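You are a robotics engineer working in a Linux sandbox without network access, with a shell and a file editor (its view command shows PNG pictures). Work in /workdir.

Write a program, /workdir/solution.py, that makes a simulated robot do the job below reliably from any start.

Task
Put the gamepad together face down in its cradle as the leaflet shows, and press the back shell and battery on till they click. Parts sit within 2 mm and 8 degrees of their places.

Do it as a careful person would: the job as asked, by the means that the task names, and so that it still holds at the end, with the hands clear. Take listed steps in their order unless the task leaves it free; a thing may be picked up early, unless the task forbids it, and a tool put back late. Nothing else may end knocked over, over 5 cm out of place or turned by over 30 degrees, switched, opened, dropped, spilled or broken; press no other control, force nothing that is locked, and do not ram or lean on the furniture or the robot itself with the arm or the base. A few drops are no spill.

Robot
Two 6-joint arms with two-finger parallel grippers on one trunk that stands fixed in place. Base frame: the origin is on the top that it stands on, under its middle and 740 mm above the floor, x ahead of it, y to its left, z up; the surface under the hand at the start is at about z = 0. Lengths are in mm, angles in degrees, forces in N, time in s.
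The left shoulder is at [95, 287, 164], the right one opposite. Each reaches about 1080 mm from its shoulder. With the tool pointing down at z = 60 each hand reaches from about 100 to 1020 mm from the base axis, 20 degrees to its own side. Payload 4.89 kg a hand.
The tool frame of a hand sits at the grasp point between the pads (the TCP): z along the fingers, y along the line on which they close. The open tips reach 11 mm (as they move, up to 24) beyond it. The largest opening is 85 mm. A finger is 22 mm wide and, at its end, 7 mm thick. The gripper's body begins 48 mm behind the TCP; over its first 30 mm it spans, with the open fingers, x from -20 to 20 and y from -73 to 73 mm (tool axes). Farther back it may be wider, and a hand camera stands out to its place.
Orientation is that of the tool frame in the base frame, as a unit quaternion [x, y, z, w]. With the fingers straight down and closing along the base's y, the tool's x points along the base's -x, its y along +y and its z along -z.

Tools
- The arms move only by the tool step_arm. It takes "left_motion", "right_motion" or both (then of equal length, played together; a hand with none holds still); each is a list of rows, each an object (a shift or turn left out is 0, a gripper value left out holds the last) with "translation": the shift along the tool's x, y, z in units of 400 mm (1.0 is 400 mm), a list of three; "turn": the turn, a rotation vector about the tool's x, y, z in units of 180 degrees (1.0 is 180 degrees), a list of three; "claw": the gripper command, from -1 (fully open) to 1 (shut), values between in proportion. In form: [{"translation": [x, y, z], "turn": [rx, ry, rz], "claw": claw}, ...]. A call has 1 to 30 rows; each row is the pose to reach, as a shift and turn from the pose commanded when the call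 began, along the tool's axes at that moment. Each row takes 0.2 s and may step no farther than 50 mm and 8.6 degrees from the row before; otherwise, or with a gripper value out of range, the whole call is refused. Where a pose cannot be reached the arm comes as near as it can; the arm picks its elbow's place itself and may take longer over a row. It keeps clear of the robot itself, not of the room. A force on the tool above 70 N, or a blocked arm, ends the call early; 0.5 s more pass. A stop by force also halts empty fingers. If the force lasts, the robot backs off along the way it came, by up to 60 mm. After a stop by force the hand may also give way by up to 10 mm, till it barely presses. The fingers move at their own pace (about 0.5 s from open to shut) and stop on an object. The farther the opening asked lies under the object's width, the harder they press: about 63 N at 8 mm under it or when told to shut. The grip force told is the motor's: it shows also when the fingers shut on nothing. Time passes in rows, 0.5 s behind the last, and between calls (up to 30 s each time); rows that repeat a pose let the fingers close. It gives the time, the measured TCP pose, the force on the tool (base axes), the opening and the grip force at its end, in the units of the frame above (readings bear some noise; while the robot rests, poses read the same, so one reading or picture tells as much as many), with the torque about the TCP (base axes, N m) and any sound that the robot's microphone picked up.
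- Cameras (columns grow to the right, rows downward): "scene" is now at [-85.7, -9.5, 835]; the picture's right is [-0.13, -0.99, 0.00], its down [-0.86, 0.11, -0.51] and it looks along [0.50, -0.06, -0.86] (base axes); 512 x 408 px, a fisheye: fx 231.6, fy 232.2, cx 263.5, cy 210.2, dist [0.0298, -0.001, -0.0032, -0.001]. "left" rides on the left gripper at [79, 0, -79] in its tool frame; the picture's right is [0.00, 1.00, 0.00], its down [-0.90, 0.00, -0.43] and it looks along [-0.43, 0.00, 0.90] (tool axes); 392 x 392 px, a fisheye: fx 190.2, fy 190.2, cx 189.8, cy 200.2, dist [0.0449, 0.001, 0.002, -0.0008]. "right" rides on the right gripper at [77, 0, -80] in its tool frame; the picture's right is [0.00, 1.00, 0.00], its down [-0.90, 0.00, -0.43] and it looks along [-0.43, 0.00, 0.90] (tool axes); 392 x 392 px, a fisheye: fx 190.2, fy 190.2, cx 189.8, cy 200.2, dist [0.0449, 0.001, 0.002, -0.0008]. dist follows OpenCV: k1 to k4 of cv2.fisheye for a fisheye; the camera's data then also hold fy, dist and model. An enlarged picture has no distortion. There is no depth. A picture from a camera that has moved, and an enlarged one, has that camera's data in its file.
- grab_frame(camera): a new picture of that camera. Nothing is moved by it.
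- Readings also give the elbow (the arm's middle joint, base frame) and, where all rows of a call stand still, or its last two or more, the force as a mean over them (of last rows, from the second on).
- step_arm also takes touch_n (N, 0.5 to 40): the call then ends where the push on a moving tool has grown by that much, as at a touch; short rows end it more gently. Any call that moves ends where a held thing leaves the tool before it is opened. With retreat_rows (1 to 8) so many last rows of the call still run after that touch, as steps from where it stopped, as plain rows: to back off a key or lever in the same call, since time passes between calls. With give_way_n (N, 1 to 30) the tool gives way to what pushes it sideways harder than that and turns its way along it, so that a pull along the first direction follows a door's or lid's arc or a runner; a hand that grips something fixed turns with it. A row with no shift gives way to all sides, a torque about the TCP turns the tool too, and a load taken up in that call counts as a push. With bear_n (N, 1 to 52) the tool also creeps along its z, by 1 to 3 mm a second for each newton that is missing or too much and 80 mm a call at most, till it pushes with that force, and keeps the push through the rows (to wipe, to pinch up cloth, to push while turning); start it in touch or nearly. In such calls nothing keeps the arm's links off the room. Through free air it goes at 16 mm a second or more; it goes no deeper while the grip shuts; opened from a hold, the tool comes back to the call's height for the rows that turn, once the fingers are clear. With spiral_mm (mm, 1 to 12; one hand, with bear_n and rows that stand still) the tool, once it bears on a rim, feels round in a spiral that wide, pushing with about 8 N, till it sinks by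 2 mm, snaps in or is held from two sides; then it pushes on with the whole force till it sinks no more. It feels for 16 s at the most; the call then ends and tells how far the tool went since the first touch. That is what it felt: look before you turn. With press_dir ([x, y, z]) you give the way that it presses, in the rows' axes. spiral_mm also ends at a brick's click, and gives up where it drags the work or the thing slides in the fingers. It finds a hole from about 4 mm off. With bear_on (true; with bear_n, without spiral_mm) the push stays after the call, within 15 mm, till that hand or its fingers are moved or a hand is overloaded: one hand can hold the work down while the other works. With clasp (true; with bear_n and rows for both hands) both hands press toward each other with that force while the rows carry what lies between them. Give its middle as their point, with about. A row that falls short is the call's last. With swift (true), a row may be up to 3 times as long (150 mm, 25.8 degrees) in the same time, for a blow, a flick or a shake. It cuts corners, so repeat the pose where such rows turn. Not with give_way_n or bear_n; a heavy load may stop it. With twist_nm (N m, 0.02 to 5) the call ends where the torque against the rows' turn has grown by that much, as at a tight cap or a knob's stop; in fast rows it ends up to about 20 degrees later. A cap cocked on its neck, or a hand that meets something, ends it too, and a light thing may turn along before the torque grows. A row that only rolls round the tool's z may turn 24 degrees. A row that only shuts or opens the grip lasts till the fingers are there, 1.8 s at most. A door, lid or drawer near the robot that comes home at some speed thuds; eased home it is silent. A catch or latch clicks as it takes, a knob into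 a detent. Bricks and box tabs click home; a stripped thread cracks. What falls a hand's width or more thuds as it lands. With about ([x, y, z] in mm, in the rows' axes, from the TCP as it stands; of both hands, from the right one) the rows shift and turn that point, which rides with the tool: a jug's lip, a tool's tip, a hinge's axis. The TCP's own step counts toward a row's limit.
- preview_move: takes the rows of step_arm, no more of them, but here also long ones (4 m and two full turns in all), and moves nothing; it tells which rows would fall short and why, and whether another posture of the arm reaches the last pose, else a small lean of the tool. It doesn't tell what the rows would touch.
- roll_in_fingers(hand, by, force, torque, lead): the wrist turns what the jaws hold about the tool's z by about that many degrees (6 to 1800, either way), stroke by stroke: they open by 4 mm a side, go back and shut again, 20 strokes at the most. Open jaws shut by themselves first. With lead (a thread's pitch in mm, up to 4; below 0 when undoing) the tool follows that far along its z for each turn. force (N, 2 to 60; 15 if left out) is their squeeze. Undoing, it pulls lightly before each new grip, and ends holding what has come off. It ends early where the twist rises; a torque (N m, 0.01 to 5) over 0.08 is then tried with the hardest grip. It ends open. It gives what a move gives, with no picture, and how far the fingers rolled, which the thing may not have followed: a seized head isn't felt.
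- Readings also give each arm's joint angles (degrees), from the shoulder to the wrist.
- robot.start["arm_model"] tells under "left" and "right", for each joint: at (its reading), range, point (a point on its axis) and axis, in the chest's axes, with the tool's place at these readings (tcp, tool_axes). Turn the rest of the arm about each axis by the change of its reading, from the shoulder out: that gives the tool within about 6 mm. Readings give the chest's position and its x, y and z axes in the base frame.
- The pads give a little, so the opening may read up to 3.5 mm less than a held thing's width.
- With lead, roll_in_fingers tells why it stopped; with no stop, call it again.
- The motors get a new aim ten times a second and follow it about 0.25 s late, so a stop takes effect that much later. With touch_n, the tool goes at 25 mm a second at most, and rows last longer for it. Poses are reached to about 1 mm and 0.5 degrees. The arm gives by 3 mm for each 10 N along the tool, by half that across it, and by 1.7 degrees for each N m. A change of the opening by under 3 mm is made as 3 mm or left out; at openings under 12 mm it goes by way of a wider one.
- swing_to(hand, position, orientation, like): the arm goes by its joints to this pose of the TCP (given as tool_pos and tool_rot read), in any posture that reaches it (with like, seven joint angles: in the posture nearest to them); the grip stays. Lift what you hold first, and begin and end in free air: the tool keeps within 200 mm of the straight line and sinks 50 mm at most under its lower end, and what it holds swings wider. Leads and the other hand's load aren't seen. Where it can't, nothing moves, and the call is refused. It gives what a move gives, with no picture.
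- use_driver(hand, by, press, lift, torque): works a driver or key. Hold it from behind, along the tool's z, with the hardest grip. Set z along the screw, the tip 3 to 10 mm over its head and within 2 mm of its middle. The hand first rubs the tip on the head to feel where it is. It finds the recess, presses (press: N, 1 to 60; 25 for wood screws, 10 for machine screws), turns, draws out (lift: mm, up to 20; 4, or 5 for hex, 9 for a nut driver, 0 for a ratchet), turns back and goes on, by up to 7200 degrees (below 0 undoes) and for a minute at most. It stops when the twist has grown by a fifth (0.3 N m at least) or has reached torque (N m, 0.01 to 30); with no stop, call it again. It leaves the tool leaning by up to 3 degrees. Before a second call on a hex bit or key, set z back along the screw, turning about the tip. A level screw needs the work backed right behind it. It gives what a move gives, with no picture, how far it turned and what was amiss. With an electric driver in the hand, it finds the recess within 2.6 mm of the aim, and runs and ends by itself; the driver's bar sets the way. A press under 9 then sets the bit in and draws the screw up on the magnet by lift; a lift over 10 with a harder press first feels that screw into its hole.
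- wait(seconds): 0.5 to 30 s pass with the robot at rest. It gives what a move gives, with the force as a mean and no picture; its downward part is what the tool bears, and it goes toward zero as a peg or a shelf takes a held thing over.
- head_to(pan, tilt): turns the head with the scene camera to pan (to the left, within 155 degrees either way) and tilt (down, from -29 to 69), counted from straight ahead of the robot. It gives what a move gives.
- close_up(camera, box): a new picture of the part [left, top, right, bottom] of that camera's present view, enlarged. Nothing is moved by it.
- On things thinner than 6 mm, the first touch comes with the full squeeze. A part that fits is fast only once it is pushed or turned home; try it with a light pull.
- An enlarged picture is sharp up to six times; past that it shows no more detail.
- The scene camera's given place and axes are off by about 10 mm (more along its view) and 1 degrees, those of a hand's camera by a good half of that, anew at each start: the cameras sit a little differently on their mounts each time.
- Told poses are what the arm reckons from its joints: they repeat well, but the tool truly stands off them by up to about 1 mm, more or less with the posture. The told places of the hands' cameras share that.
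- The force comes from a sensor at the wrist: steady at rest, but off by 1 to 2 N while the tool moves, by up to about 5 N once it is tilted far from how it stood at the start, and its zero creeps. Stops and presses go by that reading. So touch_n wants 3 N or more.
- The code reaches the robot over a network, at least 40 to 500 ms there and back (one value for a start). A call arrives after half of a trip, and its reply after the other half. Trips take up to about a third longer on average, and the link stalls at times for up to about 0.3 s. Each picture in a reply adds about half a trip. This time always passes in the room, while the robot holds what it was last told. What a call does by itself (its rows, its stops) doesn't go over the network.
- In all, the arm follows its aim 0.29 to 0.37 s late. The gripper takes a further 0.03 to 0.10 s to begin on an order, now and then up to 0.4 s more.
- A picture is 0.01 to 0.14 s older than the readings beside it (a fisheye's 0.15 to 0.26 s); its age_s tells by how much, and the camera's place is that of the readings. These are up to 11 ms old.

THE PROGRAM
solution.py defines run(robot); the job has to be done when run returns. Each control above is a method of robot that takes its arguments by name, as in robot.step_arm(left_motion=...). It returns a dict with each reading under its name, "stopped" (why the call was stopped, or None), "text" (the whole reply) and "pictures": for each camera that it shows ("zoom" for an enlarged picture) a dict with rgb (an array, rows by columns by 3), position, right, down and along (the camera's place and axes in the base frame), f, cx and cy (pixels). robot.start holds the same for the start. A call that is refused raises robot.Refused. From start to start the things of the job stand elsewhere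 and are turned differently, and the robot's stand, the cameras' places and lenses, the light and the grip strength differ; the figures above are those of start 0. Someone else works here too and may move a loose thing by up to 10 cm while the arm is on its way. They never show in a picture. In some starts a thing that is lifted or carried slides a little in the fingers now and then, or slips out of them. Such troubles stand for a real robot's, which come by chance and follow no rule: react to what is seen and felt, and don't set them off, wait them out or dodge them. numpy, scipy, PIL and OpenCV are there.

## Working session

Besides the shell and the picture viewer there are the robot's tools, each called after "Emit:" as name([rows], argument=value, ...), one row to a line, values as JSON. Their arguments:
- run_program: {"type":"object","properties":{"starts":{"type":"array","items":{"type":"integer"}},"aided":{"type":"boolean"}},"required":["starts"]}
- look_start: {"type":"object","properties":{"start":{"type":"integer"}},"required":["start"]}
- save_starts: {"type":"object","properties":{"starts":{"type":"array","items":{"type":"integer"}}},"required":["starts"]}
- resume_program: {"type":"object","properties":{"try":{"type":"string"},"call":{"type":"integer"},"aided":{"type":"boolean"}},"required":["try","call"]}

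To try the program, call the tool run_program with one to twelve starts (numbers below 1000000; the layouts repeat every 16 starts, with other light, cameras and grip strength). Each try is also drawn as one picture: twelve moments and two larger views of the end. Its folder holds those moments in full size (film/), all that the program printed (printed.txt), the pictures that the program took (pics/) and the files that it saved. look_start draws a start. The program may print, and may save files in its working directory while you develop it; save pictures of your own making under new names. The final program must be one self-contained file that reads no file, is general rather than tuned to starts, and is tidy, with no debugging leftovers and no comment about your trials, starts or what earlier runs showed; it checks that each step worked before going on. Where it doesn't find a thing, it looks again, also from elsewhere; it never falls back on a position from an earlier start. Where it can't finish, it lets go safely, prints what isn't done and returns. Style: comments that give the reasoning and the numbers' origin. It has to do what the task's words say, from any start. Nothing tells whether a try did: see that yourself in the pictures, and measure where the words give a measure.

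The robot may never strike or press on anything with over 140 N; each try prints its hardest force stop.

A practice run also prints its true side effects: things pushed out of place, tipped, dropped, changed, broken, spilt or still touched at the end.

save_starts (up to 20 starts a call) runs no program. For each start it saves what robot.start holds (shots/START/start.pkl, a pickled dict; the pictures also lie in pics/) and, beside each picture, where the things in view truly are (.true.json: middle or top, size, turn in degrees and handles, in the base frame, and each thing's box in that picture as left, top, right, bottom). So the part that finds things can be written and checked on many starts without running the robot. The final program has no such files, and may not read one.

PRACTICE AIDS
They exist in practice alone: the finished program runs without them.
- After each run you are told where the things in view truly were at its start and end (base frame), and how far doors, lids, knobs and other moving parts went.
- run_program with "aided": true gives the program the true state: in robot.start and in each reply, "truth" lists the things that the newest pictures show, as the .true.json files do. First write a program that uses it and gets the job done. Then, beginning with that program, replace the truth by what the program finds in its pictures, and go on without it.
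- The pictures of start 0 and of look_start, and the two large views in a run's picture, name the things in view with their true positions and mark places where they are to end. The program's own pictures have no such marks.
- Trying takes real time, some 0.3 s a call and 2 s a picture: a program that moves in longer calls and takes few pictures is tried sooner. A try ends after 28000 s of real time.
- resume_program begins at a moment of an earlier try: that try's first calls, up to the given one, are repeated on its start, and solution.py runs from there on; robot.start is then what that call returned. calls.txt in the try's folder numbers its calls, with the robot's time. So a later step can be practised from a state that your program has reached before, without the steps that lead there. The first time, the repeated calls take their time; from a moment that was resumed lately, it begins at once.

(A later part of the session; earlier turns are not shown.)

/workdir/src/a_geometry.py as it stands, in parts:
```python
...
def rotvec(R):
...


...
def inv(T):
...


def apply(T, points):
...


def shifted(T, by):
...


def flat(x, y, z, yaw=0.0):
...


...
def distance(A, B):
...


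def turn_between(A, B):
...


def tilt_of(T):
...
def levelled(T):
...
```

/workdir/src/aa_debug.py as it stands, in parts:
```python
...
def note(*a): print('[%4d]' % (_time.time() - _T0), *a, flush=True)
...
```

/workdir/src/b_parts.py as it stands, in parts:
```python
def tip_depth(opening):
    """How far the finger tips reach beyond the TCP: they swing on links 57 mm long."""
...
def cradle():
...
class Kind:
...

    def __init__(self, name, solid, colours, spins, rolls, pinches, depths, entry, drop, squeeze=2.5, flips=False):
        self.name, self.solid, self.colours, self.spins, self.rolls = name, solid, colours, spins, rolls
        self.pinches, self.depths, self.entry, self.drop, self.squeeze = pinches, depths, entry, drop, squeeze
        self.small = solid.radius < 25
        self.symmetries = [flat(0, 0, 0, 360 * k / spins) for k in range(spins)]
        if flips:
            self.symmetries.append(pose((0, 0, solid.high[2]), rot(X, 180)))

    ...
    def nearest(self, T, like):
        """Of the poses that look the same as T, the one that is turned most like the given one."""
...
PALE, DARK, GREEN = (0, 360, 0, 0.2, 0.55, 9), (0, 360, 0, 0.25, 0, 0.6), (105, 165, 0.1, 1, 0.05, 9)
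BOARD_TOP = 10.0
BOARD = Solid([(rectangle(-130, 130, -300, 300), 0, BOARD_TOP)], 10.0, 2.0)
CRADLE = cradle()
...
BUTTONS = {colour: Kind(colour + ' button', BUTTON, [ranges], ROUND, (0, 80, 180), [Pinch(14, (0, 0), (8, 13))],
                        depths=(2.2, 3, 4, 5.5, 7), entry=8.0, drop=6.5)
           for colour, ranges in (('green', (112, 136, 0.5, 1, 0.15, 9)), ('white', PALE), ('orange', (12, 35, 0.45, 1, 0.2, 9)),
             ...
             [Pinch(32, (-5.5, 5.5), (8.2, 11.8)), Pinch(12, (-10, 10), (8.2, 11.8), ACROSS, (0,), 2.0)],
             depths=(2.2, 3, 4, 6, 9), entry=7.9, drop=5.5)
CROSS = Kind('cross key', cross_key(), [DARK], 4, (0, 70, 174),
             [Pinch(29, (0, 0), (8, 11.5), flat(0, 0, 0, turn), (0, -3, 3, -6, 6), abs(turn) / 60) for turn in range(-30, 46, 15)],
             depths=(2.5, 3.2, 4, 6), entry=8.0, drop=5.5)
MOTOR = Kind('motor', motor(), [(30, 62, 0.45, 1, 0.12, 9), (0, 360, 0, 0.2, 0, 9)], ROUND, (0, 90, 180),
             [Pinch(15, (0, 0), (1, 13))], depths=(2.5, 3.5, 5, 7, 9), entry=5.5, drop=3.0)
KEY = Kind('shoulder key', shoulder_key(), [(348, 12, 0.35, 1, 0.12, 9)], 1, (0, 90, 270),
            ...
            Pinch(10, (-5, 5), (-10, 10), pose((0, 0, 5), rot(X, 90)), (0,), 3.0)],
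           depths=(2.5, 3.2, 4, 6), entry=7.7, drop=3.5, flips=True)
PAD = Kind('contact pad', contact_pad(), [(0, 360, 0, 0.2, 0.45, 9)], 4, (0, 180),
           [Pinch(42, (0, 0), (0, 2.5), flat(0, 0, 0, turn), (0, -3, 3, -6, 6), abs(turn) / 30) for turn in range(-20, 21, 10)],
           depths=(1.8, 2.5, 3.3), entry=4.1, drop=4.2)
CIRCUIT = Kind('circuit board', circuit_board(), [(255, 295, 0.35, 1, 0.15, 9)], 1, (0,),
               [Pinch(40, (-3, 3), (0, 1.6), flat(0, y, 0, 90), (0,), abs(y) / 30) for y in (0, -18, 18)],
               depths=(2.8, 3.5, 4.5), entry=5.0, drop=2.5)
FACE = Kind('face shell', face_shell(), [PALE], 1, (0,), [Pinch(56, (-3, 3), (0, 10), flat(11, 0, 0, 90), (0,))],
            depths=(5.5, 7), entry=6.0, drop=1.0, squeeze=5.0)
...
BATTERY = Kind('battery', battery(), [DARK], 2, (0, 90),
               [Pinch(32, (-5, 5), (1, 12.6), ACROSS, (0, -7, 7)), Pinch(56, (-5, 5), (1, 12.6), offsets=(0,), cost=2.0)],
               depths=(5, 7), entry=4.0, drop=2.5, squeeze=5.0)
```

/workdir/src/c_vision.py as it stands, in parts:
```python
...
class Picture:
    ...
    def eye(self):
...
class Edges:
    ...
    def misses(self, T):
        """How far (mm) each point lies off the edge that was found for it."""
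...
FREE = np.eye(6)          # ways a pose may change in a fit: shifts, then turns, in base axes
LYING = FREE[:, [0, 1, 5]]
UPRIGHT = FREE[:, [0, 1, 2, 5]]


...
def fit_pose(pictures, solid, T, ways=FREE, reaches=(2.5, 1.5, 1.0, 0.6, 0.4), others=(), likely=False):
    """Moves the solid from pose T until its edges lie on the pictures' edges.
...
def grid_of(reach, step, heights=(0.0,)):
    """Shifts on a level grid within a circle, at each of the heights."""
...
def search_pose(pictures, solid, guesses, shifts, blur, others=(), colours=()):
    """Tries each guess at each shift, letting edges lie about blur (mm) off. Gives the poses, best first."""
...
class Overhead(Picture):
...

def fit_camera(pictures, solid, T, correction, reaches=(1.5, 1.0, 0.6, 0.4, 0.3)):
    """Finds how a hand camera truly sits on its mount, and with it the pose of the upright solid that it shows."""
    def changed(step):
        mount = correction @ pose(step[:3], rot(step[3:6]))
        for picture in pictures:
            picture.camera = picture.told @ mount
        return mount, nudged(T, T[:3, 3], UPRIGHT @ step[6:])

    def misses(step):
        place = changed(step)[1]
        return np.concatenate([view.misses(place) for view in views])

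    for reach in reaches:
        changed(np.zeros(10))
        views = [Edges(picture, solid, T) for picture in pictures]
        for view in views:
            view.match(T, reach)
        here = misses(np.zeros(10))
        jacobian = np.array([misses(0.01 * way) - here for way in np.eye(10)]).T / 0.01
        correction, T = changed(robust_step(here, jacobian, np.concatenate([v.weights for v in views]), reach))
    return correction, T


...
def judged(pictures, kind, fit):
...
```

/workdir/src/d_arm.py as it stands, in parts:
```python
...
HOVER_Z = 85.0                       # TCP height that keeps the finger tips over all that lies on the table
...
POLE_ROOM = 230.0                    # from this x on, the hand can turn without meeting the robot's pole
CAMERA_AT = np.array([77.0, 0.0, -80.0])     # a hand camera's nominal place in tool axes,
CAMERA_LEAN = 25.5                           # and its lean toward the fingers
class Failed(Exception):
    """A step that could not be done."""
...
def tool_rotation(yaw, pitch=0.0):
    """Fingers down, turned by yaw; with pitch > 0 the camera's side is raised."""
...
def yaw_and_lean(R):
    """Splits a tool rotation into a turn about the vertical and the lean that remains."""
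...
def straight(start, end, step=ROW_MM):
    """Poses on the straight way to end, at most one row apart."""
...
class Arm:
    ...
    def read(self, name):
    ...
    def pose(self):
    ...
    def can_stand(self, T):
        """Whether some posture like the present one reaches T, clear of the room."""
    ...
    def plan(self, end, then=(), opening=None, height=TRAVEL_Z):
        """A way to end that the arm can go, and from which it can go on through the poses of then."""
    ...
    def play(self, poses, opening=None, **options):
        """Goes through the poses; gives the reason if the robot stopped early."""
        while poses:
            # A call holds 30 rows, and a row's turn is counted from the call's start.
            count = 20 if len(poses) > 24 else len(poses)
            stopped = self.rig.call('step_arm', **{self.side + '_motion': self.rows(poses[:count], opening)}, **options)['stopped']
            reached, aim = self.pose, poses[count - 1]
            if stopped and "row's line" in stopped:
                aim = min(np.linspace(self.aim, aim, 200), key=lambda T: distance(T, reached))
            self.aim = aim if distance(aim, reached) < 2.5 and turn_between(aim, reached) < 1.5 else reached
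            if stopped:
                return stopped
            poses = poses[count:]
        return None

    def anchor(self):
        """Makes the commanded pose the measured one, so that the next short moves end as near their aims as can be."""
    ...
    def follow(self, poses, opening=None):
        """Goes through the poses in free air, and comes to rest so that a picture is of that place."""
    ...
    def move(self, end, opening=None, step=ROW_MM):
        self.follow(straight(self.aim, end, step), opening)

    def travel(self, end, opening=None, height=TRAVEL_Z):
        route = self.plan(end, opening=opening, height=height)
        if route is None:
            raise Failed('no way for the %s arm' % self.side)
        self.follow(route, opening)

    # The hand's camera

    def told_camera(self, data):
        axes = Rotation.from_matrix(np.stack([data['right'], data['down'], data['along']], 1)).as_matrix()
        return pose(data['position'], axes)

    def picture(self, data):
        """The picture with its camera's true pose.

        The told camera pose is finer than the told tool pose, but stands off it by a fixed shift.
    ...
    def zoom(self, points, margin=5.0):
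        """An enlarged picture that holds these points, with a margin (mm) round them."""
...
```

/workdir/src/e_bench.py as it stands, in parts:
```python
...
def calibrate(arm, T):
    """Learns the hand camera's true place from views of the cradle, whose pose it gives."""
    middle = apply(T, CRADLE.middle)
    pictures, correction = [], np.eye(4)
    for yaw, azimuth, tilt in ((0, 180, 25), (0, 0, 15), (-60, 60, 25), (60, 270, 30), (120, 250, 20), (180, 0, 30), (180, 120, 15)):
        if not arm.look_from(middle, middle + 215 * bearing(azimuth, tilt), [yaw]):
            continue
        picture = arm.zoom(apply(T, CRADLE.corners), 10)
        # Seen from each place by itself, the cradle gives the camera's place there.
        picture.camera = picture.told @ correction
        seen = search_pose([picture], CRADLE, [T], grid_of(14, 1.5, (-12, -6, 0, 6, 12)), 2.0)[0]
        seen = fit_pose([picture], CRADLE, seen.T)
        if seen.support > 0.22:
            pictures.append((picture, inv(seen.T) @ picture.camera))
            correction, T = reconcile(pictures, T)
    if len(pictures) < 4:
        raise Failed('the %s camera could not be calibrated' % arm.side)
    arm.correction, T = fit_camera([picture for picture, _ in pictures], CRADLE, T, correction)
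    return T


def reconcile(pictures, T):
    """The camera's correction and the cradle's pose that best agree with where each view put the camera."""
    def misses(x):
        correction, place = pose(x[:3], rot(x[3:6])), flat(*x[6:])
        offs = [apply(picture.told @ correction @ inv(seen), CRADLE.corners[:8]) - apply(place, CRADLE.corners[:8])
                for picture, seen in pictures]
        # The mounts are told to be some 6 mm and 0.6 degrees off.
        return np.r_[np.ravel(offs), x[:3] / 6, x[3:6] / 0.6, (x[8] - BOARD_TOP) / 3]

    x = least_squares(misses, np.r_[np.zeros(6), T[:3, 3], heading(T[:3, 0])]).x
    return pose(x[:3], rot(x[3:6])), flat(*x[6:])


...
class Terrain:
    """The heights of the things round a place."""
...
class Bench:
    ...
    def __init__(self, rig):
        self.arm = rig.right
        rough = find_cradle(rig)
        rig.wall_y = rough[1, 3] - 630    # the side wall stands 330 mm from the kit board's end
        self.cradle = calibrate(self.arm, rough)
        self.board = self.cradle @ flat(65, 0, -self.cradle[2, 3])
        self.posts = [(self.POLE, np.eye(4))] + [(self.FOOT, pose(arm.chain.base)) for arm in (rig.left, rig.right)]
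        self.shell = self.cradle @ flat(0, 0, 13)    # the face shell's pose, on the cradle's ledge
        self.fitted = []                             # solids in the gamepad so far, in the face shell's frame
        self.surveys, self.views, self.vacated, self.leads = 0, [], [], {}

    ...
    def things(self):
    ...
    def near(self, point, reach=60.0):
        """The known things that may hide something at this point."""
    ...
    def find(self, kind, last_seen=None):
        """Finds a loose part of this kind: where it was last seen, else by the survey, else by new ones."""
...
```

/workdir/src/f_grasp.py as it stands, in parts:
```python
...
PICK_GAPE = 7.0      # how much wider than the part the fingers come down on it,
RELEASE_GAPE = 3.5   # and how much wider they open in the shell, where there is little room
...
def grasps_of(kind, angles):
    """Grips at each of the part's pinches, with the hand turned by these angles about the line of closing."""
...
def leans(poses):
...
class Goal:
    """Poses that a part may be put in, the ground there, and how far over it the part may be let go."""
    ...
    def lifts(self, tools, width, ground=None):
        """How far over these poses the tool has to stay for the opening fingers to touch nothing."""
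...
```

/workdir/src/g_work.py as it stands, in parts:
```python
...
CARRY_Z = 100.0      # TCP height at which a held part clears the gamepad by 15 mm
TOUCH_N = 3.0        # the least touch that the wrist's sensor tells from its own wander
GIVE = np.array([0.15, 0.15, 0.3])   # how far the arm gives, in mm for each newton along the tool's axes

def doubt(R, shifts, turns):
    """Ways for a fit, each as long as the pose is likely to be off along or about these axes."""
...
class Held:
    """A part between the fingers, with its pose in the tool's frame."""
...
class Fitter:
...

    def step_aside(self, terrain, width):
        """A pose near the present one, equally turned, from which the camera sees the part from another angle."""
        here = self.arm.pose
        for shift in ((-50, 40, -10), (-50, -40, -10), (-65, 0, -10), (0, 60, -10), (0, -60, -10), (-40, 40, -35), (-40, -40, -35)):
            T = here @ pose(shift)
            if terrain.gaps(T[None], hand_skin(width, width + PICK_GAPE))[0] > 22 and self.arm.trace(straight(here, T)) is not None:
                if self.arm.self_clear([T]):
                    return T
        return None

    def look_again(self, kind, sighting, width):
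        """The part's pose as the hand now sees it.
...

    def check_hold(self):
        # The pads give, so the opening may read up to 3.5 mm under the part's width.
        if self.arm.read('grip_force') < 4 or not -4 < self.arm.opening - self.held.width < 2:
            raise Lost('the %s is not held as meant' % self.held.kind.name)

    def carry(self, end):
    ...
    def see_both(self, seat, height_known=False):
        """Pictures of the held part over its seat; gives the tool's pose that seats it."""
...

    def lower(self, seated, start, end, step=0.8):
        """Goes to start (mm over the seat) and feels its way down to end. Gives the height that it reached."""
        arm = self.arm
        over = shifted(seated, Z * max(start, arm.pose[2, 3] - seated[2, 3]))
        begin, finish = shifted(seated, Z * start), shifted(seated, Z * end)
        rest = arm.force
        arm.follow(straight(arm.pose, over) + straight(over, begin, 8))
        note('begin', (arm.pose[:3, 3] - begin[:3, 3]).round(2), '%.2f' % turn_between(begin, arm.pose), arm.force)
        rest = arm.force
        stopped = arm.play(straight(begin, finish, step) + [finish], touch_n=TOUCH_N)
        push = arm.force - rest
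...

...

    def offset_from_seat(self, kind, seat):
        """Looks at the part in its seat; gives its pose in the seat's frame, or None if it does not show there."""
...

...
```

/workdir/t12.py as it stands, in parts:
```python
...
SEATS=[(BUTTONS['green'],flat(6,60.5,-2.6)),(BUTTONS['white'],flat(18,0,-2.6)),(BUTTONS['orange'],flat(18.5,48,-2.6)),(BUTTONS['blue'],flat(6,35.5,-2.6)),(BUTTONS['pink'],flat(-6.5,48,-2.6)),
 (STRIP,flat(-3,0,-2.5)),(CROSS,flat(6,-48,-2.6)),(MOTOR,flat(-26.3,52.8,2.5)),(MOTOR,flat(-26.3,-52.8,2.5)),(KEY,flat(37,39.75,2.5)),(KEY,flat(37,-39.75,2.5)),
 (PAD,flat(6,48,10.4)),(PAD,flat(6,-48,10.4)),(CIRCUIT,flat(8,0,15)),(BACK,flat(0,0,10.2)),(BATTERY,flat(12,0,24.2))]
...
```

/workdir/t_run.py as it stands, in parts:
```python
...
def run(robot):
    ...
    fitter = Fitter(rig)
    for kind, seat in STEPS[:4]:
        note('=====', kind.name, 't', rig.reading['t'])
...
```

```bash
cd /workdir
python3 - <<'E'
import re
s=open('src/c_vision.py').read()
s=s.replace('''def fit_camera(pictures, solid, T, correction, reaches=(1.5, 1.0, 0.6, 0.4, 0.3)):
    """Finds how a hand camera truly sits on its mount, and with it the pose of the upright solid that it shows."""''','''def fit_camera(pictures, solid, T, correction, reaches=(2.0, 1.5, 1.0, 0.6, 0.4, 0.3)):
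    """Finds how a hand camera truly sits on its mount, and with it the pose of a solid that lies at a known height."""''')
s=s.replace("UPRIGHT @ step[6:]","LYING @ step[6:]").replace("changed(np.zeros(10))","changed(np.zeros(9))").replace("here = misses(np.zeros(10))","here = misses(np.zeros(9))").replace("np.eye(10)","np.eye(9)")
s=s.replace("UPRIGHT = FREE[:, [0, 1, 2, 5]]\n","")
open('src/c_vision.py','w').write(s)

s=open('src/e_bench.py').read()
s=s.replace('''    arm.correction, T = fit_camera([picture for picture, _ in pictures], CRADLE, T, correction)
    return T
''','''    # Pictures hardly tell how far the camera sits behind the finger tips; a touch on the cradle's floor does.
    floor = apply(T, [10, 0, CRADLE_FLOOR])
    yaw = yaw_and_lean(arm.pose[:3, :3])[0]
    correction, T = reconcile(pictures, T, arm.feel_height(floor, yaw + np.array([0, -40, 40, -80, 80]), 7) - CRADLE_FLOOR)
    arm.correction, T = fit_camera([picture for picture, _ in pictures], CRADLE, T, correction)
    return T
''')
s=s.replace("def reconcile(pictures, T):","def reconcile(pictures, T, felt=None):")
s=s.replace("x[3:6] / 0.6, (x[8] - BOARD_TOP) / 3]","x[3:6] / 0.6, (x[8] - BOARD_TOP) / 3 if felt is None else (x[8] - felt) / 0.01]")
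s=s.replace("self.board = self.cradle @ flat(65, 0, -self.cradle[2, 3])","self.board = self.cradle @ flat(65, 0, -BOARD_TOP)")
open('src/e_bench.py','w').write(s)

s=open('src/b_parts.py').read()
s=s.replace("BOARD_TOP = 10.0\n","BOARD_TOP, CRADLE_FLOOR = 10.0, 8.0\n")
s=s.replace("depths=(2.2, 3, 4, 5.5, 7), entry=8.0, drop=6.5","depths=(3, 4, 5.5, 7), entry=8.0, drop=8.0")
s=s.replace("depths=(2.2, 3, 4, 6, 9), entry=7.9, drop=5.5","depths=(3, 4, 6, 9), entry=7.9, drop=6.5")
s=s.replace("depths=(2.5, 3.2, 4, 6), entry=8.0, drop=5.5","depths=(3, 4, 6), entry=8.0, drop=6.5")
s=s.replace("depths=(2.5, 3.5, 5, 7, 9)","depths=(3.5, 5, 7, 9)")
s=s.replace("depths=(2.5, 3.2, 4, 6), entry=7.7, drop=3.5","depths=(3, 4, 6), entry=7.7, drop=4.0")
s=s.replace("depths=(1.8, 2.5, 3.3), entry=4.1, drop=4.2","depths=(3, 4), entry=4.1, drop=5.5")
s=s.replace("depths=(2.8, 3.5, 4.5)","depths=(3.5, 4.5)")
s=s.replace("squeeze=2.5, flips","squeeze=3.0, flips")
open('src/b_parts.py','w').write(s)

s=open('src/d_arm.py').read()
s=s.replace("            self.aim = aim if distance(aim, reached) < 2.5 and turn_between(aim, reached) < 1.5 else reached\n",
"""            # After a press, a stop by force or a row that fell short, the command is where the tool stands.
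            kept = 'bear_n' not in options and distance(aim, reached) < 2.5 and turn_between(aim, reached) < 1.5
            self.aim = aim if kept else reached
""")
s=s.replace('''    # The hand's camera
''','''    def touch_down(self, point, yaws, doubt):
        """Sets the shut finger tips on something whose top is within doubt of the point, in the first yaw that serves."""
        for yaw in yaws:
            over, under = (pose(point + Z * (tip_depth(0) + rise), tool_rotation(yaw)) for rise in (doubt + 2, -doubt))
            route = self.can_stand(over) and self.plan(over, [under], 0, HOVER_Z)
            if route:
                self.follow(route, 0)
                if not self.play(straight(over, under, 0.8) + [under], touch_n=TOUCH_N):
                    raise Failed('the fingers found nothing to touch')
                return
        raise Failed('no way for the %s arm' % self.side)

    def feel_height(self, point, yaws, doubt):
        self.touch_down(point, yaws, doubt)
        height = self.pose[2, 3] - tip_depth(0)
        self.move(shifted(self.aim, 40 * Z), 40)
        return height

    # The hand's camera
''')
s=s.replace("CAMERA_AT = np","TOUCH_N = 3.0                        # the least touch that the wrist's sensor tells from its own wander\nCAMERA_AT = np")
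open('src/d_arm.py','w').write(s)

s=open('src/g_work.py').read()
s=re.sub(r"TOUCH_N = .*\nGIVE = .*\n","",s)
a=s.index("    def step_aside"); b=s.index("    def check_hold")
s=s[:a]+'''    def look_again(self, kind, sighting):
        """The part's pose as the hand sees it just before it goes in.

        The arm's own error changes with its posture, and someone may have moved the part meanwhile.
        """
        T, bench = sighting.T, self.bench
        pictures, others = [self.arm.zoom(apply(T, kind.solid.corners), 10)], bench.near(T[:3, 3])
        ways = doubt(np.eye(3), 1.5, 2.0)
        # One picture does not tell a small part's height, but the ground under it does.
        ground = bench.board[2, 3] + np.array([0, BOARD_TOP])
        gaps = apply(T, kind.solid.corners)[:, 2].min() - ground
        if (kind.small or kind is BATTERY) and np.abs(gaps).min() < 2.5:
            if tilt_of(T) < 3.5:
                T, ways = levelled(T), doubt(np.eye(3), 3.0, (0, 0, 4.0))
            T = shifted(T, Z * (ground[np.abs(gaps).argmin()] - apply(T, kind.solid.corners)[:, 2].min()))
            ways[2] = 0
        rough = search_pose(pictures, kind.solid, [T], grid_of(5, 0.7), 1.0, others, kind.colours)[0]
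        fit = judged(pictures, kind, fit_pose(pictures, kind.solid, rough.T, ways, (1.5, 1.0, 0.6, 0.4), others, likely=True))
        note('again', (fit.T[:3, 3] - sighting.T[:3, 3]).round(2), 'turn %.1f tilt %.1f support %.2f/%.2f' % (turn_between(fit.T, T), tilt_of(fit.T), fit.support, fit.inside))
        if fit.support < 0.2 or fit.inside < 0.25:
            raise Failed('the %s is no longer where it was seen' % kind.name)
        return fit.T

    def take(self, kind, sighting, transfer, route):
        arm, width = self.arm, transfer.grasp.width
        arm.follow(route, width + PICK_GAPE)
        arm.anchor()
        T = self.look_again(kind, sighting)
        take = T @ inv(sighting.T) @ transfer.take
        above = take @ pose(Z * (apply(inv(take) @ T, kind.solid.corners)[:, 2].min() - tip_depth(width) - 3))
        stopped = arm.play(straight(arm.aim, above, 4) + straight(above, take, 1.5) + [take] * 2, touch_n=TOUCH_N + 1)
        off = (inv(take) @ arm.pose)[:3, 3]
        note('down', off.round(2), '%.2f' % turn_between(take, arm.pose), arm.force, stopped)
        if off[2] < -1.2:
            self.shunned.append(transfer.take)
            raise Failed('the fingers met something beside the %s' % kind.name)
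        arm.play([arm.aim] * 2, width - kind.squeeze)
        # The fingers bring the part to their middle.
        seen = inv(arm.pose) @ T
        self.held = Held(kind, shifted(seen, Y * (inv(transfer.grasp.T) - seen)[1, 3]), width)
        note('closed', arm.opening, arm.read('grip_force'), arm.force)
        self.check_hold()
        clear = shifted(arm.aim, 12 * Z)
        arm.follow(straight(arm.aim, clear, 4) + straight(clear, shifted(clear, 28 * Z), 14))
        self.check_hold()

'''+s[b:]
a=s.index("    def lower(self"); b=s.index("    def offset_from_seat")
s=s[:a]+'''    def lower(self, seated, start, end):
        """Goes to start (mm over the seat) and feels its way down to end. Gives the height that it reached."""
        arm = self.arm
        over = shifted(seated, Z * max(start, arm.aim[2, 3] - seated[2, 3]))
        begin, finish = shifted(seated, Z * start), shifted(seated, Z * end)
        arm.follow(straight(arm.aim, over) + straight(over, begin, 8))
        note('begin', (arm.pose[:3, 3] - begin[:3, 3]).round(2), rotvec(arm.pose[:3, :3] @ begin[:3, :3].T).round(2), arm.force)
        rest = arm.force
        stopped = arm.play(straight(begin, finish, 0.8) + [finish] * 2, touch_n=TOUCH_N)
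        note('lower to %.1f:' % end, (arm.pose[:3, 3] - seated[:3, 3]).round(2), (arm.force - rest).round(1), stopped and stopped[:60])
        self.check_hold()
        return arm.pose[2, 3] - seated[2, 3]

    def feel_round(self, seated):
        """With the part on a rim, feels round for the way in. Gives the height over the seat that it reached."""
        arm = self.arm
        arm.play([arm.aim] * 2, bear_n=4, spiral_mm=1.5, press_dir=(-arm.aim[2, :3]).tolist())
        text = self.rig.reading['text']
        note('spiral', (arm.pose[:3, 3] - seated[:3, 3]).round(2), arm.force, self.rig.reading['stopped'], text[text.find('head pan'):])
        self.check_hold()
        return arm.pose[2, 3] - seated[2, 3]

    def put_in(self, seat, put, goal):
        arm, kind = self.arm, self.held.kind
        hover = max(24.0, kind.entry + 20) + (0 if kind.small else 10)
        self.carry(shifted(kind.nearest(self.bench.shell @ seat, put @ self.held.T) @ inv(self.held.T), hover * Z))
        arm.anchor()
        seated = self.see_both(seat)
        for attempt in range(4):
            lift = Goal([seated], Terrain(seated[:3, 3], self.bench.things()), kind.drop).lifts(seated[None], self.held.width)[0]
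            enough = max(min(lift + 1.0, kind.drop + 1.0), min(kind.drop, kind.entry - 2))
            # Where the fingers have room, the part is put right down on its seat.
            height = self.lower(seated, max(kind.entry, lift) + 2.5, lift if lift > 0.3 else -1.0)
            if height < enough or self.feel_round(seated) < enough:
                break
            arm.move(shifted(arm.aim, 4 * Z))
            arm.anchor()
            seated = self.see_both(seat, True)
        else:
            raise Failed('the %s does not go in' % kind.name)
        self.let_go(RELEASE_GAPE, 30 * Z)

    def let_go(self, gape, away):
        arm = self.arm
        arm.play([arm.aim] * 2, self.held.width + gape)
        self.last_seen = apply(arm.pose @ self.held.T, self.held.kind.solid.middle)
        self.held = None
        clear = shifted(arm.aim, away * 0.4)
        arm.follow(straight(arm.aim, clear, 4) + straight(clear, shifted(arm.aim, away), 10))

'''+s[b:]
open('src/g_work.py','w').write(s)
s=open('t_run.py').read()
s=s.replace("STEPS[:4]","STEPS")
open('t_run.py','w').write(s)
E
./build.sh t_run.py; cat t12.py; python3 t12.py
```

```text
from dev import *
cr=flat(255,0,10); shell=cr@flat(0,0,13); board=cr@flat(65,0,-10)
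SEATS=[(BUTTONS['green'],flat(6,60.5,-2.6)),(BUTTONS['white'],flat(18,0,-2.6)),(BUTTONS['orange'],flat(18.5,48,-2.6)),(BUTTONS['blue'],flat(6,35.5,-2.6)),(BUTTONS['pink'],flat(-6.5,48,-2.6)),
 (STRIP,flat(-3,0,-2.5)),(CROSS,flat(6,-48,-2.6)),(MOTOR,flat(-26.3,52.8,2.5)),(MOTOR,flat(-26.3,-52.8,2.5)),(KEY,flat(37,39.75,2.5)),(KEY,flat(37,-39.75,2.5)),
 (PAD,flat(6,48,10.4)),(PAD,flat(6,-48,10.4)),(CIRCUIT,flat(8,0,15)),(BACK,flat(0,0,10.2)),(BATTERY,flat(12,0,24.2))]
things=[(BOARD,board),(CRADLE,cr)]
for kind,seat in [(FACE,np.eye(4))]+SEATS:
    t0=time.time(); Q=shell@seat
    goal=Goal([Q@S for S in kind.symmetries],Terrain(Q[:3,3],things),kind.drop)
    P=flat(350,200,10 if kind.small else 19,20)
    tr=transfers(kind,Sighting(P,np.zeros((0,3))),Terrain(P[:3,3],things),goal,pose((0,0,0),DOWN))
    print(kind.name,len(tr),'%.1fs'%(time.time()-t0))
    for t in spread(tr[:300],0.1,lambda t:t.grasp.T[:3,3])[:2]:
        put=t.puts[0]; tip=apply(put,[0,0,tip_depth(t.grasp.width)])-Q[:3,3]
        print('    cost %.1f w %d tip'%(t.cost,t.grasp.width),tip,'below top %.1f'%(kind.solid.high[2]-tip[2]),'yaw %.0f lean %.0f'%(yaw_and_lean(put[:3,:3])[0],leans(put[None])[0]),'lift %.1f roomy %.1f'%(goal.lifts(put[None],t.grasp.width)[0],goal.lifts(put[None],t.grasp.width,goal.roomy)[0]))
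    things.append((kind.solid,Q))
face shell 24 0.1s
    cost 1.5 w 56 tip [11.    0.    3.21] below top 16.8 yaw -90 lean 0 lift 0.0 roomy 0.0
    cost 1.8 w 56 tip [11.    0.    4.71] below top 15.3 yaw -90 lean 0 lift 0.0 roomy 0.0
green button 2136 1.9s
    cost 6.6 w 14 tip [ 0.    0.   10.01] below top 3.0 yaw 0 lean 0 lift 7.1 roomy 7.1
    cost 6.7 w 14 tip [ 2.5   0.   10.01] below top 3.0 yaw 0 lean 0 lift 7.1 roomy 7.1
white button 1944 1.7s
    cost 6.6 w 14 tip [ 0.    0.   10.01] below top 3.0 yaw 90 lean 0 lift 7.0 roomy 7.0
    cost 6.7 w 14 tip [ 0.    2.5  10.01] below top 3.0 yaw 90 lean 0 lift 7.0 roomy 7.0
orange button 3840 2.7s
    cost 3.7 w 14 tip [ 1.29 -4.83  9.01] below top 4.0 yaw -75 lean 0 lift 2.1 roomy 2.1
    cost 3.7 w 14 tip [ 1.29 -4.83  9.01] below top 4.0 yaw 105 lean 0 lift 2.1 roomy 2.1
blue button 4320 2.9s
    cost 4.2 w 14 tip [-7.5   0.    7.51] below top 5.5 yaw 180 lean 0 lift 1.0 roomy 5.9
    cost 4.2 w 14 tip [-7.5   0.    7.51] below top 5.5 yaw 0 lean 0 lift 1.0 roomy 5.9
pink button 3024 2.6s
    cost 4.5 w 14 tip [0.   0.   9.01] below top 4.0 yaw 90 lean 0 lift 4.5 roomy 4.5
    cost 4.6 w 14 tip [0.   0.   7.51] below top 5.5 yaw 90 lean 0 lift 6.0 roomy 6.0
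menu strip 274 0.6s
    cost 4.1 w 32 tip [2.5  0.   7.89] below top 4.1 yaw 0 lean 0 lift 3.2 roomy 3.6
    cost 4.1 w 32 tip [ 2.5  -0.    7.89] below top 4.1 yaw 180 lean 0 lift 3.2 roomy 3.6
cross key 132 0.8s
    cost 4.8 w 29 tip [0.   0.   5.58] below top 7.2 yaw 90 lean 0 lift 5.2 roomy 12.0
    cost 5.1 w 29 tip [0.   0.   7.58] below top 5.2 yaw 90 lean 0 lift 3.2 roomy 10.0
motor 2520 2.3s
    cost 2.0 w 15 tip [0.   0.   8.02] below top 10.0 yaw 0 lean 0 lift 0.2 roomy 0.2
    cost 2.1 w 15 tip [-2.5   0.    8.02] below top 10.0 yaw 180 lean 0 lift 0.2 roomy 0.2
motor 2760 2.3s
    cost 2.0 w 15 tip [0.   0.   8.02] below top 10.0 yaw 0 lean 0 lift 0.2 roomy 0.2
    cost 2.1 w 15 tip [2.5  0.   8.02] below top 10.0 yaw 0 lean 0 lift 0.2 roomy 0.2
shoulder key 116 0.2s
    cost 3.7 w 36 tip [-0.7   0.    5.71] below top 4.2 yaw 0 lean 0 lift 2.5 roomy 2.5
    cost 4.0 w 36 tip [-0.7   0.    6.71] below top 3.2 yaw 0 lean 0 lift 1.5 roomy 1.5
shoulder key 122 0.2s
    cost 3.7 w 36 tip [-0.7   0.    5.71] below top 4.2 yaw 0 lean 0 lift 2.5 roomy 2.5
    cost 4.0 w 36 tip [-0.7   0.    6.71] below top 3.2 yaw 0 lean 0 lift 1.5 roomy 1.5
contact pad 0 0.5s
contact pad 0 0.5s
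circuit board 56 0.1s
    cost 3.1 w 40 tip [  0.   -18.    -2.77] below top 7.8 yaw -90 lean 0 lift 0.7 roomy 0.7
    cost 3.1 w 40 tip [ 0.   18.   -2.77] below top 7.8 yaw -90 lean 0 lift 0.7 roomy 0.7
back shell 28 0.1s
    cost 1.5 w 56 tip [11.    0.    4.21] below top 13.8 yaw -90 lean 0 lift 0.0 roomy 0.0
    cost 1.5 w 56 tip [11.    0.    7.21] below top 10.8 yaw -90 lean 0 lift 0.0 roomy 0.0
battery 100 0.1s
    cost 1.5 w 32 tip [0.   0.   5.69] below top 7.7 yaw 90 lean 0 lift 0.0 roomy 0.0
    cost 2.0 w 32 tip [0.   0.   7.69] below top 5.7 yaw 90 lean 0 lift 0.0 roomy 0.0
```

```bash
cd /workdir; cat > t17.py <<'E'
exec(open('t12.py').read().split('things=')[0])
things=[(BOARD,board),(CRADLE,cr),(FACE.solid,shell)]+[(k.solid,shell@s) for k,s in SEATS[:11]]
Q=shell@SEATS[11][1]
goal=Goal([Q@S for S in PAD.symmetries],Terrain(Q[:3,3],things),20)
r=[]
for g in grasps_of(PAD,(0,-8,8,-16,16,-26,26)):
    tools=goal.poses@g.T; l=goal.lifts(tools,42); k=l.argmin()
    r.append((l[k],apply(inv(Q)@tools[k],[0,0,tip_depth(42)]),yaw_and_lean(tools[k][:3,:3])[0],leans(tools)[k],g.cost))
print(len(r))
for x in sorted(r,key=lambda x:x[0])[:8]: print(x)
print(PAD.depths,PAD.drop)
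E
python3 t17.py
```

```text
350
(np.float64(2.786397023573244), array([ 2.11, -5.8 ,  0.48]), np.float64(-70.00000000029004), np.float64(7.9999999999919815), 4.206666666666667)
(np.float64(2.786397023573244), array([ 2.11, -5.8 ,  0.48]), np.float64(109.99999999988998), np.float64(7.9999999999919815), 4.206666666666667)
(np.float64(2.8022595647832347), array([6.06, 1.07, 2.32]), np.float64(9.999999999989999), np.float64(25.99999999997399), 3.8733333333333335)
(np.float64(2.8022595647832347), array([6.06, 1.07, 2.32]), np.float64(-170.00000000019003), np.float64(25.99999999997399), 3.8733333333333335)
(np.float64(2.8488935327077307), array([3.29, 0.58, 0.48]), np.float64(9.999999999989999), np.float64(15.999999999984002), 3.4683333333333337)
(np.float64(2.8488935327077307), array([3.29, 0.58, 0.48]), np.float64(-170.00000000019003), np.float64(15.999999999984002), 3.4683333333333337)
(np.float64(2.8596015650221958), array([ 2.05, -5.64, -0.36]), np.float64(-70.00000000032686), np.float64(0.0), 4.206666666666667)
(np.float64(2.8596015650221958), array([ 2.05, -5.64, -0.36]), np.float64(109.99999999985315), np.float64(0.0), 4.206666666666667)
(3, 4) 5.5
```

Emit:
run_program(starts=[0])

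```text
start 0: the program crashed; ended at 731 s after 438 calls; force stops 0; side effects: none; picture: runs/023_start0/film.png
truly, at the start (base frame, mm): gamepad face shell middle [390.0, 195.0, 26.0], turned -90.0 degrees; cross key middle [113.0, -76.0, 6.0], turned -121.0 degrees; orange gamepad button middle [143.0, 59.0, 6.0], turned -53.0 degrees; blue gamepad button middle [137.0, 135.0, 6.0], turned 45.0 degrees; menu key strip middle [275.0, 256.0, 16.0], turned 61.0 degrees; shoulder key middle [216.0, 168.0, 15.0], turned 82.0 degrees; shoulder key middle [350.0, 310.0, 6.0], turned -176.0 degrees; small vibration motor middle [258.0, 160.0, 19.0], turned 19.0 degrees; small vibration motor middle [159.0, 98.0, 9.0], turned -62.0 degrees; rubber contact pad middle [228.0, -145.0, 21.0], turned -90.0 degrees; rubber contact pad middle [228.0, -210.0, 21.0], turned -90.0 degrees; gamepad circuit board middle [300.0, -210.0, 23.0], turned -90.0 degrees; gamepad back shell middle [395.0, -210.0, 19.0], turned -90.0 degrees; clip-on battery middle [431.0, -19.0, 17.0], turned -115.0 degrees; gamepad leaflet middle [587.0, -78.0, 133.0], turned -89.0 degrees; fuses case middle [667.0, 342.0, 32.0], turned -92.0 degrees
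truly, at the end (base frame, mm): gamepad face shell middle [255.0, -10.0, 33.0], turned -90.0 degrees; menu key strip middle [252.0, -9.0, 27.0], turned -90.0 degrees; shoulder key middle [292.0, 30.0, 30.0], turned -90.0 degrees; shoulder key middle [350.0, 310.0, 6.0], turned -176.0 degrees; small vibration motor middle [228.0, -63.0, 34.0], turned -41.0 degrees; gamepad circuit board middle [300.0, -210.0, 23.0], turned -90.0 degrees; gamepad back shell middle [395.0, -210.0, 19.0], turned -90.0 degrees; clip-on battery middle [431.0, -19.0, 17.0], turned -115.0 degrees; duster middle [299.0, 435.0, 23.0], its own corners [[287.0, 523.0, 25.0], [280.0, 437.0, 5.0], [260.0, 379.0, 10.0], [378.0, 436.0, 6.0]], 19% lying open; rag tub middle [290.0, 435.0, 20.0], turned -90.0 degrees; fuses case middle [667.0, 342.0, 32.0], turned -92.0 degrees; springs case middle [660.0, 510.0, 32.0], turned -87.0 degrees; gamepad kit board middle [320.0, -10.0, 10.0], turned -90.0 degrees; gamepad cradle middle [255.0, -10.0, 20.0], turned -90.0 degrees
.  ] [ 0.03  0.02 -0.25] support 0.41
[ 759] CHECK motor [-0.21  0.05 -0.39] [-0.3 -0.6  0.3] support 0.53
[ 759] ===== motor t 637.0
[ 765] examine motor [257. 160.  19.] -> [257.43, 159.98, 9.88] y8.6 t0.7 support 0.51 inside 0.80 score 0.81
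[ 770] chose cost 2.0 w 15 lean 0/0 yaw 120/60 refused 0 [ 0.   0.  23.8]
[ 772] again [-0.28  0.33 -0.19] turn 0.2 tilt 0.0 support 0.60/0.83
[ 774] down [ 0.31 -0.34 -0.18] 0.16 [-0.1 -0.2  0.2] None
[ 777] closed 14.7 17.9 [0.  0.  0.4]
[ 783] held [0.13 0.41 0.05] [-0.2 -0.1 -0. ] support 0.65
[ 784] gamepad [ 0.08  0.26 -0.33] [-0.12  0.02 -0.29] support 0.44
[ 785] begin [-0.04 -0.05  0.08] [ 0.21  0.15 -0.  ] [-0.3  0.2  0. ]
[ 793] lower to -1.0: [-0.24 -0.15 -0.62] [ 0.1 -0.1  1.6] None
[ 800] gamepad [0.22 0.01 0.03] [-0.26  0.07 -0.37] support 0.44
[ 800] CHECK motor [-0.07  0.26 -0.79] [ 0.5 -0.4  0.1] support 0.62
[ 800] ===== shoulder key t 672.8
[ 819] examine shoulder key [215. 168.  15.] -> [215.32, 168.63, 10.34] y172.3 t0.7 support 0.43 inside 0.91 score 0.79
[ 825] chose cost 4.2 w 36 lean 1/0 yaw 172/-0 refused 0 [-0.7  0.  24.2]
[ 827] again [-0.59 -0.42 -0.64] turn 0.2 tilt 0.0 support 0.66/0.95
[ 829] down [ 0.45 -0.25 -0.07] 0.14 [0.  0.1 0. ] None
[ 831] closed 36.1 17.7 [0.  0.1 0.4]
[ 841] held [0.48 0.49 0.15] [ 0.1  0.9 -0.1] support 0.61
[ 841] gamepad [0.44 0.35 0.07] [-0.24 -0.05 -0.25] support 0.41
[ 843] begin [0.16 0.22 0.04] [ 0.21 -0.01  0.04] [0.  0.1 0.1]
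[ 846] lower to 2.8: [ 0.06 -0.18  2.94] [-0.2  0.1  0.4] None
[ 849] gamepad [-0.   -0.15 -0.16] [-0.24 -0.08 -0.27] support 0.42
[ 849] CHECK shoulder key [-0.1  -0.24 -0.91] [-0.1  2.  -0.5] support 0.59
[ 849] ===== shoulder key t 721.8
[ 867] examine shoulder key [349. 309.   6.] -> [350.67, 305.36, 5.03] y157.2 t90.3 support 0.40 inside 0.84 score 0.74
[ 870] TROUBLE there is no way to grip the shoulder key
Traceback (most recent call last):
  File "solution.py", line 1838, in run
    fitter.fit(kind, seat)
    ~~~~~~~~~~^^^^^^^^^^^^
  File "solution.py", line 1808, in fit
    self.turn_over(kind, sighting)
    ~~~~~~~~~~~~~~^^^^^^^^^^^^^^^^
  File "solution.py", line 1786, in turn_over
    raise Failed('there is no way to grip the %s' % kind.name)
<run_path>.Failed: there is no way to grip the shoulder key
```

```bash
cd /workdir; cat runs/023_start0/printed.txt | cut -c1-300 | head -70
```

```text
[  31] ===== face shell t 40.1
[  98] examine face shell [390. 195.  25.] -> [389.49, 194.88, 16.51] y-0.1 t0.4 support 0.40 inside 0.83 score 0.70
[ 111] chose cost 1.5 w 56 lean 0/0 yaw 90/90 refused 0 [ 0.  11.  13.4]
[ 115] again [ 0.1   0.53 -0.74] turn 0.4 tilt 0.7 support 0.47/0.71
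[ 118] down [ 0.01  0.21 -0.14] 0.37 [ 0.2 -0.1  0.4] None
[ 120] closed 56.1 25.0 [0.4 0.8 0.9]
[ 128] held [-0.27  0.44 -0.1 ] [-0.8 -0.1  0.1] support 0.44
[ 128] gamepad [-0.18  0.56 -0.75] [0.19 0.01 0.12] support 0.56
[ 130] begin [-0.31  0.33 -0.31] [-0.16 -0.2   0.25] [ 0.4 -0.3 -0.1]
[ 133] lower to -1.0: [-0.11  0.53  0.49] [-1.5 -0.1  2.7] stopped in row 13 (right hand): the force on the tool change
[ 137] CHECK face shell [ 0.26 -0.03  0.66] [-0.3 -0.3  0.3] support 0.47
[ 137] ===== green button t 133.9
[ 147] examine green button [107. 172.   6.] -> [107.68, 171.97, -0.09] y11.9 t2.0 support 0.35 inside 0.89 score 0.70
[ 151] chose cost 6.7 w 14 lean 0/0 yaw 150/0 refused 0 [ 0.   0.  28.3]
[ 153] again [-0.44 -0.1  -0.21] turn 0.6 tilt 0.0 support 0.47/0.98
[ 156] down [-0.1  -0.32 -0.07] 0.38 [-0.2 -0.2  0.3] None
[ 157] closed 14.1 17.8 [ 0.  -0.2 -0.3]
[ 167] held [-0.68  0.12  0.1 ] [ 0.2 -0.9  0. ] support 0.52
[ 167] gamepad [0.85 0.07 0.74] [ 0.14 -0.04  0.48] support 0.46
[ 169] begin [-0.08 -0.1  -0.15] [ 0.09  0.14 -0.  ] [-0.5 -0.4  0.2]
[ 171] lower to 7.0: [-0.08  0.    7.15] [ 0.5  0.  -0.3] None
[ 175] gamepad [-0.3   0.09  0.08] [ 0.13 -0.08  0.5 ] support 0.45
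[ 175] CHECK green button [ 0.29  0.07 -0.61] [0.3 0.7 0.3] support 0.64
[ 175] ===== white button t 171.8
[ 199] examine white button [68. 76.  6.] -> [67.94, 77.42, 1.13] y13.0 t0.2 support 0.50 inside 0.70 score 0.78
[ 206] chose cost 4.6 w 14 lean 0/0 yaw 15/91 refused 0 [ 0.   0.  25.8]
[ 209] again [ 0.77 -0.44 -1.43] turn 0.2 tilt 0.0 support 0.61/0.75
[ 211] down [-0.11  0.1  -0.17] 0.38 [ 0.2 -0.4 -0.4] None
[ 212] closed 13.6 18.5 [-0.2  0.  -0.1]
[ 221] held [-0.2   0.58  0.02] [ 0.1 -0.4 -0. ] support 0.57
[ 221] gamepad [-0.47 -0.06 -0.05] [ 0.05 -0.04  0.56] support 0.46
[ 223] begin [ 0.1  -0.32  0.23] [-0.07  0.11 -0.  ] [-0.2  0.2  0.2]
[ 225] lower to 9.3: [ 0.3  -0.32  9.25] [ 0.  -0.2  0. ] None
[ 309] spiral [-1.   -0.02  3.15] [ 1.2 -1.   4.7] None head pan, tilt: [-7.3, 59.5]
[ 323] gamepad [ 0.84 -0.28 -0.39] [ 0.   -0.01  0.18] support 0.44
[ 323] CHECK white button [ 0.09  0.28 -0.16] [ 0.1 -0.  -0.3] support 0.62
[ 323] ===== orange button t 240.8
[ 332] examine orange button [143.  58.   6.] -> [142.62, 58.96, -0.18] y-2.2 t0.6 support 0.41 inside 0.90 score 0.76
[ 339] chose cost 3.7 w 14 lean 0/0 yaw 150/-75 refused 0 [ 5.   0.  27.3]
[ 341] again [-0.08 -0.1  -0.12] turn 0.0 tilt 0.0 support 0.62/0.97
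[ 343] down [-0.13  0.38 -0.27] 0.30 [ 0.   0.2 -0.7] None
[ 344] closed 14.1 17.2 [-0.1 -0.2 -0.5]
[ 355] held [-0.7   0.02  0.09] [ 0.  -0.6  0. ] support 0.59
[ 355] gamepad [ 0.53 -0.68  0.92] [-0.04 -0.04 -0.04] support 0.45
[ 356] begin [ 0.02 -0.08  0.12] [-0.08 -0.26 -0.  ] [-0.4 -0.3  0.1]
[ 361] lower to 1.8: [0.22 0.02 1.72] [ 0.1  0.  -0.6] None
[ 364] gamepad [-0.14  0.32 -0.24] [-0.1  -0.04 -0.04] support 0.44
[ 364] CHECK orange button [ 0.1  -0.34 -1.3 ] [ 0.3  0.3 -0.1] support 0.66
[ 364] ===== blue button t 283.6
[ 376] examine blue button [137. 134.   6.] -> [136.62, 134.81, 0.49] y0.1 t2.6 support 0.35 inside 0.95 score 0.73
[ 382] chose cost 4.3 w 14 lean 0/0 yaw -165/-0 refused 0 [-7.5  0.  25.8]
[ 384] again [-0.04 -0.12 -0.79] turn 0.1 tilt 0.0 support 0.57/0.99
[ 386] down [ 0.07 -0.34  0.23] 0.18 [0.  0.4 0.2] None
[ 387] closed 14.1 17.8 [0.2 0.3 0.2]
[ 396] held [0.2  0.13 0.13] [ 0.  -0.4  0. ] support 0.60
[ 396] gamepad [ 0.22  0.43 -0.37] [-0.04 -0.06 -0.07] support 0.44
[ 398] begin [ 0.02  0.17 -0.21] [-0.03 -0.04 -0.  ] [-0.1  0.2  0.1]
[ 400] lower to 1.2: [-0.08  0.07  1.19] [-0.1 -0.3 -0.1] None
[ 404] gamepad [-0.08  0.02 -0.18] [-0.01 -0.11 -0.06] support 0.43
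[ 404] CHECK blue button [ 0.12  0.06 -0.79] [ 0.7  0.  -0.1] support 0.71
[ 404] ===== pink button t 330.6
[ 415] examine pink button [ 59. 125.   6.] -> [59.19, 125.99, 0.21] y12.6 t0.3 support 0.40 inside 0.92 score 0.77
[ 421] chose cost 4.6 w 14 lean 0/0 yaw 30/90 refused 0 [ 0.   0.  27.3]
[ 423] again [ 0.33  0.13 -0.51] turn 0.2 tilt 0.0 support 0.58/0.84
[ 425] down [ 0.31 -0.08 -0.47] 0.31 [-0.1 -0.2 -0.3] None
[ 426] closed 14.1 18.0 [ 0.  -0.5 -0.3]
[ 432] held [-0.18  0.75  0.04] [ 0.1 -0.4  0. ] support 0.59
[ 432] gamepad [-0.61  0.43  0.49] [-0.01 -0.17  0.01] support 0.43
[ 434] begin [-0.12  0.39  0.53] [ 0.28 -0.09  0.  ] [-0.4 -0.3  0.2]
[ 436] lower to 4.1: [-0.12 -0.21  4.23] [ 0.   0.  -0.5] None
```

```bash
cd /workdir; cat runs/023_start0/printed.txt | cut -c1-200 | sed -n 71,100p; grep -i -A3 spiral runs/023_start0/calls.txt | head; ls runs/023_start0; ls runs/023_start0/pics | wc -l; du -sh runs
```

```text
[ 439] gamepad [-0.05 -0.18 -0.24] [-0.05 -0.24  0.04] support 0.44
[ 439] CHECK pink button [ 0.11 -0.02 -0.55] [ 0.5  0.1 -0.1] support 0.61
[ 439] ===== menu strip t 371.8
[ 473] examine menu strip [275. 257.  16.] -> [274.37, 256.5, 9.45] y150.9 t0.3 support 0.48 inside 0.95 score 0.81
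[ 476] chose cost 4.1 w 32 lean 0/0 yaw 151/0 refused 0 [ 2.5  0.  25.7]
[ 478] again [-0.12 -0.64  0.25] turn 0.0 tilt 0.0 support 0.54/0.98
[ 480] down [0.   0.54 0.33] 0.23 [-0.5 -0.1 -0.1] None
[ 482] closed 31.9 15.9 [-0.4 -0.2  0.1]
[ 492] held [-0.32  0.13  0.09] [ 0.2 -1.5 -0.3] support 0.63
[ 492] gamepad [ 0.87 -0.31 -0.19] [-0.07 -0.22 -0.11] support 0.48
[ 494] begin [-0.12 -0.25 -0.25] [0.17 0.08 0.11] [-0.3  0.  -0.2]
[ 497] lower to 3.3: [-0.52 -0.15  7.15] [ 0.1 -0.4  0.7] stopped in row 6 (right hand): the force on the tool changed
[ 517] spiral [-0.32  0.45  0.55] [ 0.1 -0.2 -0.1] stopped in row 2 (right hand): it sank and bears again, or is held from two sides; the commanded pose is now the measured one head pan, tilt: [-7.3, 
stopped in row 2 (right hand): it sank and bears again, or is held from two sides; the commanded pose is now the measured one
[ 523] gamepad [-0.69 -0.23 -0.25] [-0.08 -0.17 -0.3 ] support 0.45
[ 523] CHECK menu strip [0.04 0.48 0.5 ] [-0.   0.1 -0.1] support 0.63
[ 523] ===== cross key t 430.0
[ 551] examine cross key [113. -76.   6.] -> [113.26, -75.91, 0.47] y55.4 t0.9 support 0.23 inside 0.96 score 0.57
[ 569] examine cross key [438. 218.  23.] -> [432.34, 219.5, 13.99] y-9.2 t58.4 support 0.08 inside 0.96 score 0.19
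[ 589] examine cross key [ 438. -221.   23.] -> [433.62, -216.89, 10.01] y-29.9 t58.0 support 0.13 inside 0.39 score 0.22
[ 637] examine cross key [113. -76.   6.] -> [113.65, -76.1, 0.38] y56.2 t0.4 support 0.30 inside 0.97 score 0.65
[ 639] chose cost 5.0 w 29 lean 0/0 yaw 146/-90 refused 1 [-0.  -0.  23.3]
[ 645] again [-0.75 -0.15 -0.69] turn 0.8 tilt 0.0 support 0.49/0.98
[ 647] down [ 0.14 -0.16  0.18] 0.38 [-0.6  0.5  0. ] None
[ 648] closed 28.8 16.6 [-0.3  0.   0.1]
[ 658] held [-0.39  0.    0.  ] [ 0.4  0.2 -0.6] support 0.56
[ 658] gamepad [-0.12 -0.47  0.42] [-0.09 -0.17 -0.19] support 0.44
[ 659] begin [0.33 0.08 0.21] [ 0.2  -0.    0.22] [0.  0.1 0.2]
[ 662] lower to 5.4: [ 0.33 -0.02  7.41] [-0.5  0.1  0.4] stopped in row 7 (right hand): the force on the tool changed
[ 681] spiral [0.13 0.88 2.31] [-0.5 -0.3  0.2] stopped in row 2 (right hand): it sank and bears again, or is held from two sides; the commanded pose is now the measured one head pan, tilt: [-7.3, 59.
calls.txt
film
film.png
pics
printed.txt
solution.py
248
493M	runs
```

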